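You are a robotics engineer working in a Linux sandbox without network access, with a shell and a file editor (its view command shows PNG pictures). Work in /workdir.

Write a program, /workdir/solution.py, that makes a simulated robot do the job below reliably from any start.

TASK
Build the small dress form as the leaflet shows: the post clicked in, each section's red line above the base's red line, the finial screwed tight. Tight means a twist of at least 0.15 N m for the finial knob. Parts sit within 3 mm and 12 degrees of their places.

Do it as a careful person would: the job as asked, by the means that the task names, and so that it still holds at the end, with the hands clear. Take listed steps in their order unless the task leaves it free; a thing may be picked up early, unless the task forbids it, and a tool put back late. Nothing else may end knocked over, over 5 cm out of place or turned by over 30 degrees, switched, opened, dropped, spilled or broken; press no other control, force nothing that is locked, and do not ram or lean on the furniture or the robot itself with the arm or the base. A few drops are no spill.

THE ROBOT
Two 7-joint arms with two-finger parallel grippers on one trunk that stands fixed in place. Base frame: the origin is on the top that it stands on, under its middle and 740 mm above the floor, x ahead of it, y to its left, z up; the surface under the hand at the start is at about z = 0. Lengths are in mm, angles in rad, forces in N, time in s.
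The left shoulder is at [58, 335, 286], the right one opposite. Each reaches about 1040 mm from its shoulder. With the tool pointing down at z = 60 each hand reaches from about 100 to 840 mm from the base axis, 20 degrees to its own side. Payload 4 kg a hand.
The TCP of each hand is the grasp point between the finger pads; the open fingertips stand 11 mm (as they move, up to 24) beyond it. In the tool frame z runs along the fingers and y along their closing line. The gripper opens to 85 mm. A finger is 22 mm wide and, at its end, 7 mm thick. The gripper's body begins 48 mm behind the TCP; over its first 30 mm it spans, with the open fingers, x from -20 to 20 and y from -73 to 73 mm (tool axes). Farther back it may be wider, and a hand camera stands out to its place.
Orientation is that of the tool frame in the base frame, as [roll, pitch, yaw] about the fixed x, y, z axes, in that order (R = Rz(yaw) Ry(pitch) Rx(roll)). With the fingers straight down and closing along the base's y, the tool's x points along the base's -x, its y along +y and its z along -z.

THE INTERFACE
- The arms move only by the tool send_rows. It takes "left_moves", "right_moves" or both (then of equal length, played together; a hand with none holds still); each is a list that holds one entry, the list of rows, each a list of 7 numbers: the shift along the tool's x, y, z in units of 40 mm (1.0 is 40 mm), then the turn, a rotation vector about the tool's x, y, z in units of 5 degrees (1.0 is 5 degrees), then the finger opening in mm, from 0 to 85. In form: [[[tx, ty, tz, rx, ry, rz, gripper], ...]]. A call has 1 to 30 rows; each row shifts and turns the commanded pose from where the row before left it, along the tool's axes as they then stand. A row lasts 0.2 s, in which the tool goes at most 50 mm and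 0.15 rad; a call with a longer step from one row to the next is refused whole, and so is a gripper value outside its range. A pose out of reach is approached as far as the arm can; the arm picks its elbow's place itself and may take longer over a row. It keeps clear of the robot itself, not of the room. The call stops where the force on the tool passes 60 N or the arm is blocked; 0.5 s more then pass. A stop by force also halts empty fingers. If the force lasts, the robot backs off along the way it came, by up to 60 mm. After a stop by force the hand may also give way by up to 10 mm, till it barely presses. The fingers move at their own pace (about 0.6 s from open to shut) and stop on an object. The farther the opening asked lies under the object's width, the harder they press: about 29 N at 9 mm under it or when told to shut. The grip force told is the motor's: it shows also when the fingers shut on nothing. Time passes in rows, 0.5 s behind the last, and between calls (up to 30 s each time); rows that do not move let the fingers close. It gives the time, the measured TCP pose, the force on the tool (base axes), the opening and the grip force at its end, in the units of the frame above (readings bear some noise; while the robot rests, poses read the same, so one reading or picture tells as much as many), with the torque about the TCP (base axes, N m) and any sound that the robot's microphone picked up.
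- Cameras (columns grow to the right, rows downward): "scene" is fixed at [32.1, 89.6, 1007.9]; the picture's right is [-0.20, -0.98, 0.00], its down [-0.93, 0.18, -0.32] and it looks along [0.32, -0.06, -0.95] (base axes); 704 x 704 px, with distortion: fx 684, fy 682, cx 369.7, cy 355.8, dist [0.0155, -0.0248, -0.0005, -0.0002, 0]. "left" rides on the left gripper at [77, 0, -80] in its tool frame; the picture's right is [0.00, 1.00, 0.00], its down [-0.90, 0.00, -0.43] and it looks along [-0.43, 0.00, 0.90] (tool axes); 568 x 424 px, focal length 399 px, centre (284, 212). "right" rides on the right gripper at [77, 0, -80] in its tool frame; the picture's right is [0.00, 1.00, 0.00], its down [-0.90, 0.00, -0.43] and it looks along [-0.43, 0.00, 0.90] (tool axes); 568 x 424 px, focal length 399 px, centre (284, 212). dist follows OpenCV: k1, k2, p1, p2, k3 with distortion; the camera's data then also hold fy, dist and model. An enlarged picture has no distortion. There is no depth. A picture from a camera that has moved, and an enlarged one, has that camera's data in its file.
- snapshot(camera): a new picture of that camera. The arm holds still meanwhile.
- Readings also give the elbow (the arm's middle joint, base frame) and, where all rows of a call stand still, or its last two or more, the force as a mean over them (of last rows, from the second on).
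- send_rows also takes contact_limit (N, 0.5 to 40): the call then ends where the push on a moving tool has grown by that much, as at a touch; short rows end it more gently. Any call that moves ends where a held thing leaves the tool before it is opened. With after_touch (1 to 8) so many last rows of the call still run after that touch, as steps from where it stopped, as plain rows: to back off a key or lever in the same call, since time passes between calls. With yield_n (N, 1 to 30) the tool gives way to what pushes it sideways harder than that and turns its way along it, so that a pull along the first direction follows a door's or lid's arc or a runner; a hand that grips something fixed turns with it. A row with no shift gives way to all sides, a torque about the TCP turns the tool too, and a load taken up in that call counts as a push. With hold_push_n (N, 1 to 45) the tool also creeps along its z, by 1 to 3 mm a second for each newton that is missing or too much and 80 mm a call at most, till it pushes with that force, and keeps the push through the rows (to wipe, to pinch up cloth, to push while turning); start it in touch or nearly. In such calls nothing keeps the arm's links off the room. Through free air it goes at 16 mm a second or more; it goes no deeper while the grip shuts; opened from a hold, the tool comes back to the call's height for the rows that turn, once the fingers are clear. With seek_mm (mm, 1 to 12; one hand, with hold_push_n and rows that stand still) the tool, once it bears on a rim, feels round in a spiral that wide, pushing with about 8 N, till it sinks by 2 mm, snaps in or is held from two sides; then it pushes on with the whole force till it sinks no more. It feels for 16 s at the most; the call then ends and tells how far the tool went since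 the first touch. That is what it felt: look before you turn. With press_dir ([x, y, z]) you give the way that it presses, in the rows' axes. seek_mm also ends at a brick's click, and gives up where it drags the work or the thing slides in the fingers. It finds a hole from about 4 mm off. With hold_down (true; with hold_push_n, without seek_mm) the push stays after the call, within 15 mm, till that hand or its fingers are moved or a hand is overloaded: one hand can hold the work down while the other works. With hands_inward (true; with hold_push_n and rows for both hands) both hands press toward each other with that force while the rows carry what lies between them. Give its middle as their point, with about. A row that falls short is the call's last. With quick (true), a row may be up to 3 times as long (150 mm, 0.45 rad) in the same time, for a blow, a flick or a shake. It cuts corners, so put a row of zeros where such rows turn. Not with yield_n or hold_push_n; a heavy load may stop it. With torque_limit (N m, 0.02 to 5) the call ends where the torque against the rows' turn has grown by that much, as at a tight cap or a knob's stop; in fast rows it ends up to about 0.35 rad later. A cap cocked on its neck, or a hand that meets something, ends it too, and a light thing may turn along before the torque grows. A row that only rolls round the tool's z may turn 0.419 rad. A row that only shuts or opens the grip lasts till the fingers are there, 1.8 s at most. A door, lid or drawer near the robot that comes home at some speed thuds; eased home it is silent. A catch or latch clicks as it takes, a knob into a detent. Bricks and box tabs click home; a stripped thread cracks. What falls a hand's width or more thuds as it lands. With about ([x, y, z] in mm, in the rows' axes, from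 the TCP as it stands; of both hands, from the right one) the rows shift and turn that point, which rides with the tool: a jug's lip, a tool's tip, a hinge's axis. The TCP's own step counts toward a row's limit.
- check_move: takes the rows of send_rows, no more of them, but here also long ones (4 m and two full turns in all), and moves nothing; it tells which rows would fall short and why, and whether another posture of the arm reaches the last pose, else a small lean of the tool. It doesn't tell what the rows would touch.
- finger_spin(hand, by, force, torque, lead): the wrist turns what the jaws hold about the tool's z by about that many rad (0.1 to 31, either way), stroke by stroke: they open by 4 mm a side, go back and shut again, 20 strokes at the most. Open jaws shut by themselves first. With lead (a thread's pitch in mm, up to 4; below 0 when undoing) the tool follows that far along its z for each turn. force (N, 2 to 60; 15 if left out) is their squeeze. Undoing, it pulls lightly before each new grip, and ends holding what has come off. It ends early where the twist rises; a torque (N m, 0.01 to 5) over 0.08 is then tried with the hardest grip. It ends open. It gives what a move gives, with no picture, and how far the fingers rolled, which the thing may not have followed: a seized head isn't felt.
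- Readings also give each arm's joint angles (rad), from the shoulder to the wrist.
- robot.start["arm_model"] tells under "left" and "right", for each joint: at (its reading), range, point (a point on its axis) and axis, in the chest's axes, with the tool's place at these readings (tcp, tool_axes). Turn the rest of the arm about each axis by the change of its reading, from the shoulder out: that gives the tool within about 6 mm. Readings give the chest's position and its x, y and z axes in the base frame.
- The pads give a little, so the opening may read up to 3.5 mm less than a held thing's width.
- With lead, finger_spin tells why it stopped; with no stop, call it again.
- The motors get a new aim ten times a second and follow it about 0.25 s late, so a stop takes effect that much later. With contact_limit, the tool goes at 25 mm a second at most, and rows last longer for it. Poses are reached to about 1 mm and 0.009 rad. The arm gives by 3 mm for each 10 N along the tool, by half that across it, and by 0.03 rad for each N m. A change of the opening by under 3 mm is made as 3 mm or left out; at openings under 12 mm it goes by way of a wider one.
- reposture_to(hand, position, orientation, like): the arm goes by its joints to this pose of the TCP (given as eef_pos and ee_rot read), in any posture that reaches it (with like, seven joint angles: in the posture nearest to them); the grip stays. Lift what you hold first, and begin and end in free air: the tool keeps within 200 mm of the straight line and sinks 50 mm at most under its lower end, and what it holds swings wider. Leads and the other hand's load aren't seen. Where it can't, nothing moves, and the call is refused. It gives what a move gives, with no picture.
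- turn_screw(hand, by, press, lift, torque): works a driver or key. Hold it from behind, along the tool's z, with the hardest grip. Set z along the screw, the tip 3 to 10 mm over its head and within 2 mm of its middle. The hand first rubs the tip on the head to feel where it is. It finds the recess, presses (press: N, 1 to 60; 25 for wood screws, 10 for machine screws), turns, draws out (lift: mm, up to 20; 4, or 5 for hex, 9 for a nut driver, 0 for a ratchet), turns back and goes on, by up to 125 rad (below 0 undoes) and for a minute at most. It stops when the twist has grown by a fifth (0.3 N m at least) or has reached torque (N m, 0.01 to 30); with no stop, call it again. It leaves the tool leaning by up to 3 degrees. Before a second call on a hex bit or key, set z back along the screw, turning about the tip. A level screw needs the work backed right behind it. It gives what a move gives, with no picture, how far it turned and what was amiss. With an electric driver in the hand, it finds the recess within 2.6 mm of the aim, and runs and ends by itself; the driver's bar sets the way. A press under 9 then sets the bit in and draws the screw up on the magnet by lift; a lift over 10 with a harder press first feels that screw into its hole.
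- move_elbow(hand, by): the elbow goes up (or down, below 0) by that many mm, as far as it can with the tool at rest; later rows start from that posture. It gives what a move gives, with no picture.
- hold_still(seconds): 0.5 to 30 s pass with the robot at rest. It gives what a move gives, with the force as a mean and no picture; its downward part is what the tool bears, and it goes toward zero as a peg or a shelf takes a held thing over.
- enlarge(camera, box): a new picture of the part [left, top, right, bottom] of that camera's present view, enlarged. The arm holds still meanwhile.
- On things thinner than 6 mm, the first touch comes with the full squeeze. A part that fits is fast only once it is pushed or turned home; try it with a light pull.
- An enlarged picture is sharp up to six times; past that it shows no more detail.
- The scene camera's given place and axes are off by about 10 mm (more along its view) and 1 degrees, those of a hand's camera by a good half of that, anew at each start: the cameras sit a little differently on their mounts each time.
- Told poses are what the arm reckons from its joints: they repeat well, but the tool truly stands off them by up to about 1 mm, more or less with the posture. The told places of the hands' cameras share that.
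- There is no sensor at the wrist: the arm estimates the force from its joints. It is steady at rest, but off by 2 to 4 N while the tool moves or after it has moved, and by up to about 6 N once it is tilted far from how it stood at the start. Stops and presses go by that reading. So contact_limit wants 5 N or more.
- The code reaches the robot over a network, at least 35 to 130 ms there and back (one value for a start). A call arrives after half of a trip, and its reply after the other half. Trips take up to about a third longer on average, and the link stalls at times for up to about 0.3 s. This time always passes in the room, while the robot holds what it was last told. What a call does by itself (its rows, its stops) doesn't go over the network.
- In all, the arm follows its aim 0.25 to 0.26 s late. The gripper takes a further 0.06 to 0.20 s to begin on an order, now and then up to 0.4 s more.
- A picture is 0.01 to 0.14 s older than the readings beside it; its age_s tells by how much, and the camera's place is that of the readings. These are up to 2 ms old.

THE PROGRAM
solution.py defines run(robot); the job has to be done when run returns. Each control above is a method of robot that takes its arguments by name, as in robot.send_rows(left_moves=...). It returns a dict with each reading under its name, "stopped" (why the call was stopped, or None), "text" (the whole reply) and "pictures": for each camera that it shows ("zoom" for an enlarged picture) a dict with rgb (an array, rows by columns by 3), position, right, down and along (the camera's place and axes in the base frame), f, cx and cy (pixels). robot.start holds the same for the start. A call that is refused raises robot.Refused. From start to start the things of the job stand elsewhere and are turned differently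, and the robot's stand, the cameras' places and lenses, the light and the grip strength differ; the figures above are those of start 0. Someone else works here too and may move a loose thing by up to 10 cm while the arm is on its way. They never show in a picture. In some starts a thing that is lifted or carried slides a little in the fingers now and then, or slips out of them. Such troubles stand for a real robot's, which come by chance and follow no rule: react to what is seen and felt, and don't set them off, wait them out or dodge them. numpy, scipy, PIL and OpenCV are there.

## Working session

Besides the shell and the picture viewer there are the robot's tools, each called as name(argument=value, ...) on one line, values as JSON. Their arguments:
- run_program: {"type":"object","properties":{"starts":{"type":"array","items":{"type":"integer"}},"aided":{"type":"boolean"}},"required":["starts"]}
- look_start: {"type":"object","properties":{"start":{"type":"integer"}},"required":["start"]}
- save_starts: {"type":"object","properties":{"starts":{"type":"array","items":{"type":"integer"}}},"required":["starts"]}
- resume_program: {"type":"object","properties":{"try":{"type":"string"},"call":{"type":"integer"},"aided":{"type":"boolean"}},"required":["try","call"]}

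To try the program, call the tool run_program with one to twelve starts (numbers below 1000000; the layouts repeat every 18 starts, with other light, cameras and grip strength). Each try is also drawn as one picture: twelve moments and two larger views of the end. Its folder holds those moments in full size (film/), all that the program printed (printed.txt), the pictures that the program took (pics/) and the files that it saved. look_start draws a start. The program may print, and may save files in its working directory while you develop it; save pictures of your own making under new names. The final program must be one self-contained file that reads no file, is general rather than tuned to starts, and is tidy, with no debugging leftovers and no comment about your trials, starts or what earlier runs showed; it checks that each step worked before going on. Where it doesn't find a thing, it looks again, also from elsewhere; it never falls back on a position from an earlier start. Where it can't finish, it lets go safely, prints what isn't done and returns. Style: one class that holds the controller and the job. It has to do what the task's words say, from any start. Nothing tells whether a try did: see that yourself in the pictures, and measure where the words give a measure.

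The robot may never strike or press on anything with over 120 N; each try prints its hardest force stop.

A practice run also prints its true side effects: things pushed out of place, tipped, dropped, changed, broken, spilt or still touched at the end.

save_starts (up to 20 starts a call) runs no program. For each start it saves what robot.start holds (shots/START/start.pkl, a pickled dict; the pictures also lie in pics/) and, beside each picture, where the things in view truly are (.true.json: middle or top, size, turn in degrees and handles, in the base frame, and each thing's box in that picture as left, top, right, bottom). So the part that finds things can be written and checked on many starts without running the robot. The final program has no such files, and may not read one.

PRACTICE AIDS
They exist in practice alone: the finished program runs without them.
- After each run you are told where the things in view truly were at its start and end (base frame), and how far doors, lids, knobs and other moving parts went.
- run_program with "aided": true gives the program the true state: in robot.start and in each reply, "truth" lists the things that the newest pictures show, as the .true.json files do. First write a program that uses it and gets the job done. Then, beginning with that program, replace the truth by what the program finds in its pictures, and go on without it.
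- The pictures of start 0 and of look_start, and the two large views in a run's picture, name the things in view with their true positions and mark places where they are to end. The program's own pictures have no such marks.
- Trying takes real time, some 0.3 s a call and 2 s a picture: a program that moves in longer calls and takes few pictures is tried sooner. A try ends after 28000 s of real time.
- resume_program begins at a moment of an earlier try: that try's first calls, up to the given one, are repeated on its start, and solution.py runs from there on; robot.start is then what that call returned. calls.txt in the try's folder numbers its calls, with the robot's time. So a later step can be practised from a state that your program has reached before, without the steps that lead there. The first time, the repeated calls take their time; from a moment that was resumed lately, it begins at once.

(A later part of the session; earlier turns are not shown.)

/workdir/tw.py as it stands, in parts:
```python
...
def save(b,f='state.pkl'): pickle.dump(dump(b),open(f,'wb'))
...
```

run_program(starts=[1,3,5,8,11,13], aided=true)

```text
start 1: the program ran to its end; ended at 142 s after 79 calls; force stops 0; side effects: none; picture: runs/024_start1/film.png
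truly, at the start (base frame, mm): dress form base middle [320.0, -50.0, 14.0], turned -94.0 degrees; hip section middle [194.0, 261.0, 32.0], turned 128.0 degrees; waist section middle [453.0, 209.0, 23.0], turned -98.0 degrees; bust section middle [191.0, 141.0, 30.0], turned -112.0 degrees; shoulder section middle [393.0, 322.0, 30.0], turned 122.0 degrees; neck disc middle [304.0, -376.0, 14.0], turned -88.0 degrees; form post middle [360.0, -335.0, 27.0], turned 0.0 degrees; finial knob middle [240.0, -379.0, 22.0], turned 68.0 degrees; dress form leaflet middle [542.0, -107.0, 133.0], turned -91.0 degrees; torso parts board middle [276.0, 195.0, 5.0], turned -85.0 degrees; post parts board middle [315.0, -335.0, 14.0], turned -90.0 degrees; blue sample shorts middle [300.0, 493.0, 31.0], its own corners (two of the hem, then the upper outer ends) [[258.0, 453.0, 1.0], [385.0, 481.0, 2.0], [350.0, 530.0, 2.0], [214.0, 540.0, 1.0]], the middle of its top edge [303.0, 601.0, 4.0], 23% lying open
truly, at the end (base frame, mm): dress form base middle [320.0, -50.0, 14.0], turned -94.0 degrees; hip section middle [194.0, 261.0, 32.0], turned 128.0 degrees; waist section middle [453.0, 209.0, 23.0], turned -98.0 degrees; bust section middle [191.0, 141.0, 30.0], turned -112.0 degrees; shoulder section middle [393.0, 322.0, 30.0], turned 122.0 degrees; neck disc middle [304.0, -376.0, 14.0], turned -88.0 degrees; form post middle [360.0, -335.0, 27.0], turned 0.0 degrees; finial knob middle [240.0, -379.0, 22.0], turned 68.0 degrees; dress form leaflet middle [542.0, -107.0, 133.0], turned -91.0 degrees; post parts board middle [315.0, -335.0, 14.0], turned -90.0 degrees; blue sample shorts middle [300.0, 493.0, 31.0], its own corners (two of the hem, then the upper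 outer ends) [[258.0, 453.0, 1.0], [385.0, 481.0, 2.0], [350.0, 530.0, 2.0], [214.0, 540.0, 1.0]], the middle of its top edge [303.0, 601.0, 4.0], 23% lying open

start 3: the program ran to its end; ended at 172 s after 92 calls; force stops 0; side effects: none; picture: runs/024_start3/film.png
truly, at the start (base frame, mm): dress form base middle [221.0, -95.0, 14.0], turned 166.0 degrees; hip section middle [214.0, 281.0, 32.0], turned -2.0 degrees; waist section middle [316.0, 118.0, 32.0], turned -99.0 degrees; bust section middle [201.0, 90.0, 30.0], turned -25.0 degrees; shoulder section middle [351.0, 247.0, 33.0], turned 17.0 degrees; neck disc middle [212.0, -306.0, 14.0], turned 145.0 degrees; form post middle [275.0, -344.0, 27.0], turned 1.0 degrees; dress form leaflet middle [484.0, -108.0, 133.0], turned -88.0 degrees; torso parts board middle [252.0, 160.0, 5.0], turned -90.0 degrees; post parts board middle [230.0, -345.0, 14.0], turned -89.0 degrees
truly, at the end (base frame, mm): dress form base middle [221.0, -95.0, 14.0], turned 166.0 degrees; hip section middle [214.0, 281.0, 32.0], turned -2.0 degrees; waist section middle [316.0, 118.0, 32.0], turned -99.0 degrees; bust section middle [201.0, 90.0, 30.0], turned -25.0 degrees; shoulder section middle [351.0, 247.0, 33.0], turned 17.0 degrees; neck disc middle [212.0, -306.0, 14.0], turned 145.0 degrees; form post middle [275.0, -344.0, 27.0], turned 1.0 degrees; finial knob middle [171.0, -444.0, 22.0], turned 145.0 degrees; post parts board middle [230.0, -345.0, 14.0], turned -89.0 degrees; dress form leaflet middle [484.0, -108.0, 133.0], turned -88.0 degrees; blue sample shorts middle [249.0, 443.0, 31.0], its own corners (two of the hem, then the upper outer ends) [[208.0, 403.0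, 1.0], [335.0, 431.0, 2.0], [300.0, 480.0, 2.0], [164.0, 490.0, 1.0]], the middle of its top edge [253.0, 551.0, 4.0], 23% lying open

start 5: the program ran to its end; ended at 146 s after 78 calls; force stops 0; side effects: none; picture: runs/024_start5/film.png
truly, at the start (base frame, mm): dress form base middle [198.0, -42.0, 14.0], turned -164.0 degrees; hip section middle [228.0, 337.0, 32.0], turned 61.0 degrees; waist section middle [289.0, 147.0, 32.0], turned -50.0 degrees; bust section middle [182.0, 150.0, 30.0], turned 75.0 degrees; shoulder section middle [376.0, 286.0, 31.0], turned -153.0 degrees; neck disc middle [171.0, -382.0, 11.0], turned 93.0 degrees; form post middle [328.0, -333.0, 27.0], turned -6.0 degrees; finial knob middle [198.0, -320.0, 22.0], turned 26.0 degrees; dress form leaflet middle [518.0, -33.0, 133.0], turned -90.0 degrees; torso parts board middle [252.0, 210.0, 5.0], turned -90.0 degrees; post parts board middle [283.0, -329.0, 14.0], turned -96.0 degrees; blue sample shorts middle [249.0, 493.0, 31.0], its own corners (two of the hem, then the upper outer ends) [[208.0, 453.0, 1.0], [335.0, 481.0, 2.0], [299.0, 530.0, 2.0], [164.0, 540.0, 1.0]], the middle of its top edge [253.0, 601.0, 4.0], 23% lying open
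truly, at the end (base frame, mm): dress form base middle [198.0, -42.0, 14.0], turned -164.0 degrees; hip section middle [228.0, 337.0, 32.0], turned 61.0 degrees; waist section middle [289.0, 147.0, 32.0], turned -50.0 degrees; bust section middle [182.0, 150.0, 30.0], turned 75.0 degrees; shoulder section middle [376.0, 286.0, 31.0], turned -153.0 degrees; neck disc middle [171.0, -382.0, 11.0], turned 93.0 degrees; form post middle [328.0, -333.0, 27.0], turned -6.0 degrees; finial knob middle [198.0, -320.0, 22.0], turned 26.0 degrees; post parts board middle [283.0, -329.0, 14.0], turned -96.0 degrees; dress form leaflet middle [518.0, -33.0, 133.0], turned -90.0 degrees; blue sample shorts middle [249.0, 493.0, 31.0], its own corners (two of the hem, then the upper outer ends) [[208.0, 453.0, 1.0], [335.0, 481.0, 2.0], [299.0, 530.0, 2.0], [164.0, 540.0, 1.0]], the middle of its top edge [253.0, 601.0, 4.0], 23% lying open

start 8: the program ran to its end; ended at 119 s after 65 calls; force stops 0; side effects: none; picture: runs/024_start8/film.png
truly, at the start (base frame, mm): dress form base middle [215.0, 55.0, 14.0], turned 165.0 degrees; hip section middle [187.0, 439.0, 32.0], turned -38.0 degrees; waist section middle [332.0, 260.0, 32.0], turned 20.0 degrees; bust section middle [200.0, 261.0, 30.0], turned -29.0 degrees; shoulder section middle [410.0, 388.0, 24.0], turned 141.0 degrees; neck disc middle [218.0, -160.0, 14.0], turned -104.0 degrees; form post middle [297.0, -190.0, 27.0], turned 0.0 degrees; finial knob middle [158.0, -173.0, 22.0], turned -118.0 degrees; dress form leaflet middle [514.0, 76.0, 133.0], turned -89.0 degrees; post parts board middle [252.0, -190.0, 14.0], turned -90.0 degrees; torso parts board middle [256.0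, 329.0, 5.0], turned -94.0 degrees; blue sample shorts middle [250.0, 593.0, 31.0], its own corners (two of the hem, then the upper outer ends) [[208.0, 553.0, 1.0], [335.0, 581.0, 2.0], [300.0, 630.0, 2.0], [164.0, 640.0, 1.0]], the middle of its top edge [253.0, 701.0, 4.0], 23% lying open
truly, at the end (base frame, mm): dress form base middle [215.0, 55.0, 14.0], turned 165.0 degrees; hip section middle [187.0, 439.0, 32.0], turned -38.0 degrees; waist section middle [332.0, 260.0, 32.0], turned 20.0 degrees; bust section middle [200.0, 261.0, 30.0], turned -29.0 degrees; shoulder section middle [410.0, 388.0, 24.0], turned 141.0 degrees; neck disc middle [218.0, -160.0, 14.0], turned -104.0 degrees; form post middle [297.0, -190.0, 27.0], turned 0.0 degrees; finial knob middle [158.0, -173.0, 22.0], turned -118.0 degrees; post parts board middle [252.0, -190.0, 14.0], turned -90.0 degrees; dress form leaflet middle [514.0, 76.0, 133.0], turned -89.0 degrees

start 11: the program ran to its end; ended at 176 s after 95 calls; force stops 0; side effects: none; picture: runs/024_start11/film.png
truly, at the start (base frame, mm): dress form base middle [351.0, -42.0, 14.0], turned -11.0 degrees; hip section middle [253.0, 334.0, 32.0], turned -136.0 degrees; waist section middle [302.0, 178.0, 32.0], turned -135.0 degrees; bust section middle [197.0, 178.0, 27.0], turned 80.0 degrees; shoulder section middle [457.0, 262.0, 30.0], turned -105.0 degrees; neck disc middle [220.0, -388.0, 14.0], turned 72.0 degrees; form post middle [330.0, -331.0, 27.0], turned -19.0 degrees; finial knob middle [235.0, -248.0, 22.0], turned 58.0 degrees; dress form leaflet middle [562.0, -40.0, 133.0], turned -90.0 degrees; torso parts board middle [324.0, 219.0, 5.0], turned -97.0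 degrees; post parts board middle [287.0, -316.0, 14.0], turned -109.0 degrees; blue sample shorts middle [299.0, 493.0, 31.0], its own corners (two of the hem, then the upper outer ends) [[258.0, 453.0, 1.0], [385.0, 481.0, 2.0], [349.0, 530.0, 2.0], [214.0, 540.0, 1.0]], the middle of its top edge [303.0, 601.0, 4.0], 23% lying open
truly, at the end (base frame, mm): dress form base middle [351.0, -42.0, 14.0], turned -11.0 degrees; hip section middle [253.0, 334.0, 32.0], turned -136.0 degrees; waist section middle [302.0, 178.0, 32.0], turned -135.0 degrees; bust section middle [197.0, 178.0, 27.0], turned 80.0 degrees; shoulder section middle [457.0, 262.0, 30.0], turned -105.0 degrees; neck disc middle [220.0, -388.0, 14.0], turned 72.0 degrees; form post middle [330.0, -331.0, 27.0], turned -19.0 degrees; finial knob middle [235.0, -248.0, 22.0], turned 58.0 degrees; dress form leaflet middle [562.0, -40.0, 133.0], turned -90.0 degrees; blue sample shorts middle [299.0, 493.0, 31.0], its own corners (two of the hem, then the upper outer ends) [[258.0, 453.0, 1.0], [385.0, 481.0, 2.0], [349.0, 530.0, 2.0], [214.0, 540.0, 1.0]], the middle of its top edge [303.0, 601.0, 4.0], 23% lying open; post parts board middle [287.0, -316.0, 14.0], turned -109.0 degrees

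start 13: the program ran to its end; ended at 141 s after 79 calls; force stops 0; side effects: none; picture: runs/024_start13/film.png
truly, at the start (base frame, mm): dress form base middle [255.0, 12.0, 14.0], turned -104.0 degrees; hip section middle [256.0, 220.0, 32.0], turned 70.0 degrees; waist section middle [351.0, 213.0, 32.0], turned 172.0 degrees; bust section middle [124.0, 204.0, 27.0], turned 66.0 degrees; shoulder section middle [338.0, 383.0, 33.0], turned -143.0 degrees; neck disc middle [163.0, -277.0, 14.0], turned -153.0 degrees; form post middle [293.0, -249.0, 27.0], turned -3.0 degrees; finial knob middle [342.0, -205.0, 22.0], turned -68.0 degrees; dress form leaflet middle [504.0, -69.0, 133.0], turned -89.0 degrees; torso parts board middle [252.0, 260.0, 5.0], turned -90.0 degrees; post parts board middle [248.0, -246.0, 14.0], turned -93.0 degrees; blue sample shorts middle [250.0, 543.0, 31.0], its own corners (two of the hem, then the upper outer ends) [[208.0, 503.0, 1.0], [335.0, 531.0, 2.0], [300.0, 580.0, 2.0], [164.0, 590.0, 1.0]], the middle of its top edge [253.0, 651.0, 4.0], 23% lying open
truly, at the end (base frame, mm): dress form base middle [255.0, 12.0, 14.0], turned -104.0 degrees; hip section middle [256.0, 220.0, 32.0], turned 70.0 degrees; waist section middle [351.0, 213.0, 32.0], turned 172.0 degrees; bust section middle [124.0, 204.0, 27.0], turned 66.0 degrees; shoulder section middle [338.0, 383.0, 33.0], turned -143.0 degrees; neck disc middle [163.0, -277.0, 14.0], turned -153.0 degrees; form post middle [293.0, -249.0, 27.0], turned -3.0 degrees; finial knob middle [342.0, -205.0, 22.0], turned -68.0 degrees; dress form leaflet middle [504.0, -69.0, 133.0], turned -89.0 degrees; post parts board middle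 [248.0, -246.0, 14.0], turned -93.0 degrees; blue sample shorts middle [250.0, 543.0, 31.0], its own corners (two of the hem, then the upper outer ends) [[208.0, 503.0, 1.0], [335.0, 531.0, 2.0], [300.0, 580.0, 2.0], [164.0, 590.0, 1.0]], the middle of its top edge [253.0, 651.0, 4.0], 23% lying open
```

```bash
cd /workdir; for n in 1 3 5 8 11 13; do echo == $n; grep -E 'survey|END|Trace|False|!' runs/024_start$n/trace.txt | grep -v "'base'" | cut -c1-90; grep ERR runs/024_start$n/trace.txt | awk '{printf "%s | ", $0}' | sed 's/ERR //g; s/tilt/t/g; s/yaw/y/g'; echo; done; python3 - <<'E'
from PIL import Image
import numpy as np
I=[np.array(Image.open(f'runs/024_start{n}/map.png')) for n in (1,3,5,8,11,13)]
Image.fromarray(np.vstack([np.hstack(I[i:i+2]) for i in (0,2,4)])).resize((1080,832)).save('v/a.png')
E
```

```text
== 1
[41 t88] survey (310, 240) 0 ['post', 'hip', 'waist', 'bust', 'shoulder', 'disc', 'finial'
   -> survey ['hip', 'waist', 'bust', 'shoulder']
[62 t108] survey (310, -240) 0 ['post', 'disc', 'finial']
   -> survey ['disc', 'finial', 'post']
END calls 79 t 140.9 cpu 31
base [ 0.1 -0.1  0. ] t 0 0 y 0 | hip [1.  0.1 1.4] t 0 0 y 0 | waist [-1.3 -0.7  1. ] t 0 0 y 0 | bust [ 2.3 -2.1  1.3] t 0 0 y 0 | shoulder [-1.  -1.1  1.2] t 12 12 y 0 | disc [ 1.7 -2.   0.1] t 2 0 y  | post [ 1.6 -1.5 -0.9] t 90 90 y  | finial [ 1.4 -1.6  0.8] t 78 79 y  | 
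== 3
[40 t89] survey (310, 240) 0 ['post', 'hip', 'waist', 'bust', 'shoulder', 'disc', 'finial'
   -> survey ['hip', 'bust', 'waist', 'shoulder']
[59 t108] survey (310, -240) 0 ['post', 'disc', 'finial']
   -> survey ['disc', 'post']
[74 t140] survey (260, 380) -60 ['disc', 'finial']
   -> survey []
[78 t151] survey (260, -380) 60 ['disc', 'finial']
   -> survey ['disc', 'finial']
END calls 92 t 170.8 cpu 34
base [ 0.4 -0.3 -0. ] t 0 0 y 0 | hip [ 1.2 -0.8 -0.5] t 0 0 y 0 | waist [ 0.2  0.8 -0.8] t 0 0 y 0 | bust [ 1.3  3.5 -0.9] t 0 0 y -1 | shoulder [ 0.9  0.6 -0. ] t 1 0 y 0 | disc [-2.5  0.   1.3] t 1 0 y  | post [-0.7  0.9  0.7] t 90 90 y  | finial [-1.6  0.5  1.2] t 93 93 y  | 
== 5
[41 t96] survey (310, 240) 0 ['post', 'hip', 'waist', 'bust', 'shoulder', 'disc', 'finial'
   -> survey ['hip', 'bust', 'shoulder', 'waist']
[60 t114] survey (310, -240) 0 ['post', 'disc', 'finial']
   -> survey ['disc', 'finial', 'post']
END calls 78 t 145.3 cpu 30
base [-0.6 -0.2 -0. ] t 0 0 y 0 | hip [ 0.5 -1.7 -0.4] t 0 0 y 0 | waist [-0.7 -0.5 -0.2] t 0 0 y 0 | bust [-2.5  0.5  0.3] t 0 0 y 0 | shoulder [-0.3 -0.9 -0.2] t 11 11 y 0 | disc [ 1.2 -2.5 -1.5] t 25 25 y  | post [ 1.6 -2.7  2.5] t 89 90 y  | finial [ 1.  -1.9 -1.2] t 80 80 y  | 
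== 8
[42 t96] survey (310, 240) 0 ['post', 'hip', 'waist', 'bust', 'shoulder', 'disc', 'finial'
   -> survey ['disc', 'finial', 'hip', 'bust', 'shoulder', 'waist', 'post']
END calls 65 t 116.8 cpu 26
base [0.2 0.2 0. ] t 0 0 y 0 | hip [-0.   0.1 -0.6] t 0 0 y 0 | waist [ 0.2 -0.  -0.8] t 0 0 y -1 | bust [ 2.   3.5 -0.4] t 0 0 y 0 | shoulder [ 0.8 -0.  -0.9] t 1 0 y 0 | disc [-0.9  0.6 -0.6] t 1 0 y  | post [-0.6  0.2 -1. ] t 90 90 y  | finial [-1.   0.3 -0.5] t 94 93 y  | 
== 11
[41 t88] survey (310, 240) 0 ['post', 'hip', 'waist', 'bust', 'shoulder', 'disc', 'finial'
   -> survey ['hip', 'bust', 'shoulder', 'waist']
[59 t106] survey (310, -240) 0 ['post', 'disc', 'finial']
   -> survey ['disc', 'finial']
[77 t140] survey (260, 380) -60 ['post']
   -> survey []
[80 t151] survey (260, -380) 60 ['post']
   -> survey ['post']
END calls 95 t 175.1 cpu 37
base [0.9 0.7 0. ] t 0 0 y 0 | hip [-0.6  0.8 -0.1] t 0 0 y 0 | waist [ 0.8  0.2 -0.2] t 0 0 y -1 | bust [-1.5  0.5 -0.2] t 17 17 y 0 | shoulder [ 0.8  0.7 -0.2] t 14 14 y 0 | disc [ 0.4 -1.5  0.6] t 1 0 y  | post [-1.6 -0.2  1. ] t 90 90 y  | finial [-0.4 -1.6  0.7] t 93 93 y  | 
== 13
[42 t87] survey (310, 240) 0 ['post', 'hip', 'waist', 'bust', 'shoulder', 'disc', 'finial'
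   -> survey ['hip', 'bust', 'waist', 'shoulder']
[61 t105] survey (310, -240) 0 ['post', 'disc', 'finial']
   -> survey ['disc', 'finial', 'post']
END calls 79 t 139.4 cpu 31
base [ 0.5 -0.2  0. ] t 0 0 y 0 | hip [ 1.7 -0.8 -0.1] t 0 0 y -1 | waist [ 0.7  0.4 -0.1] t 0 0 y 1 | bust [-1.5  1.4 -0.9] t 12 12 y 0 | shoulder [ 0.4 -0.1  0.6] t 0 0 y 0 | disc [ 0.1  1.6 -0.4] t 0 0 y  | post [-0.1  1.8 -2.3] t 91 90 y  | finial [0.3 0.8 0.5] t 93 93 y  | 
```

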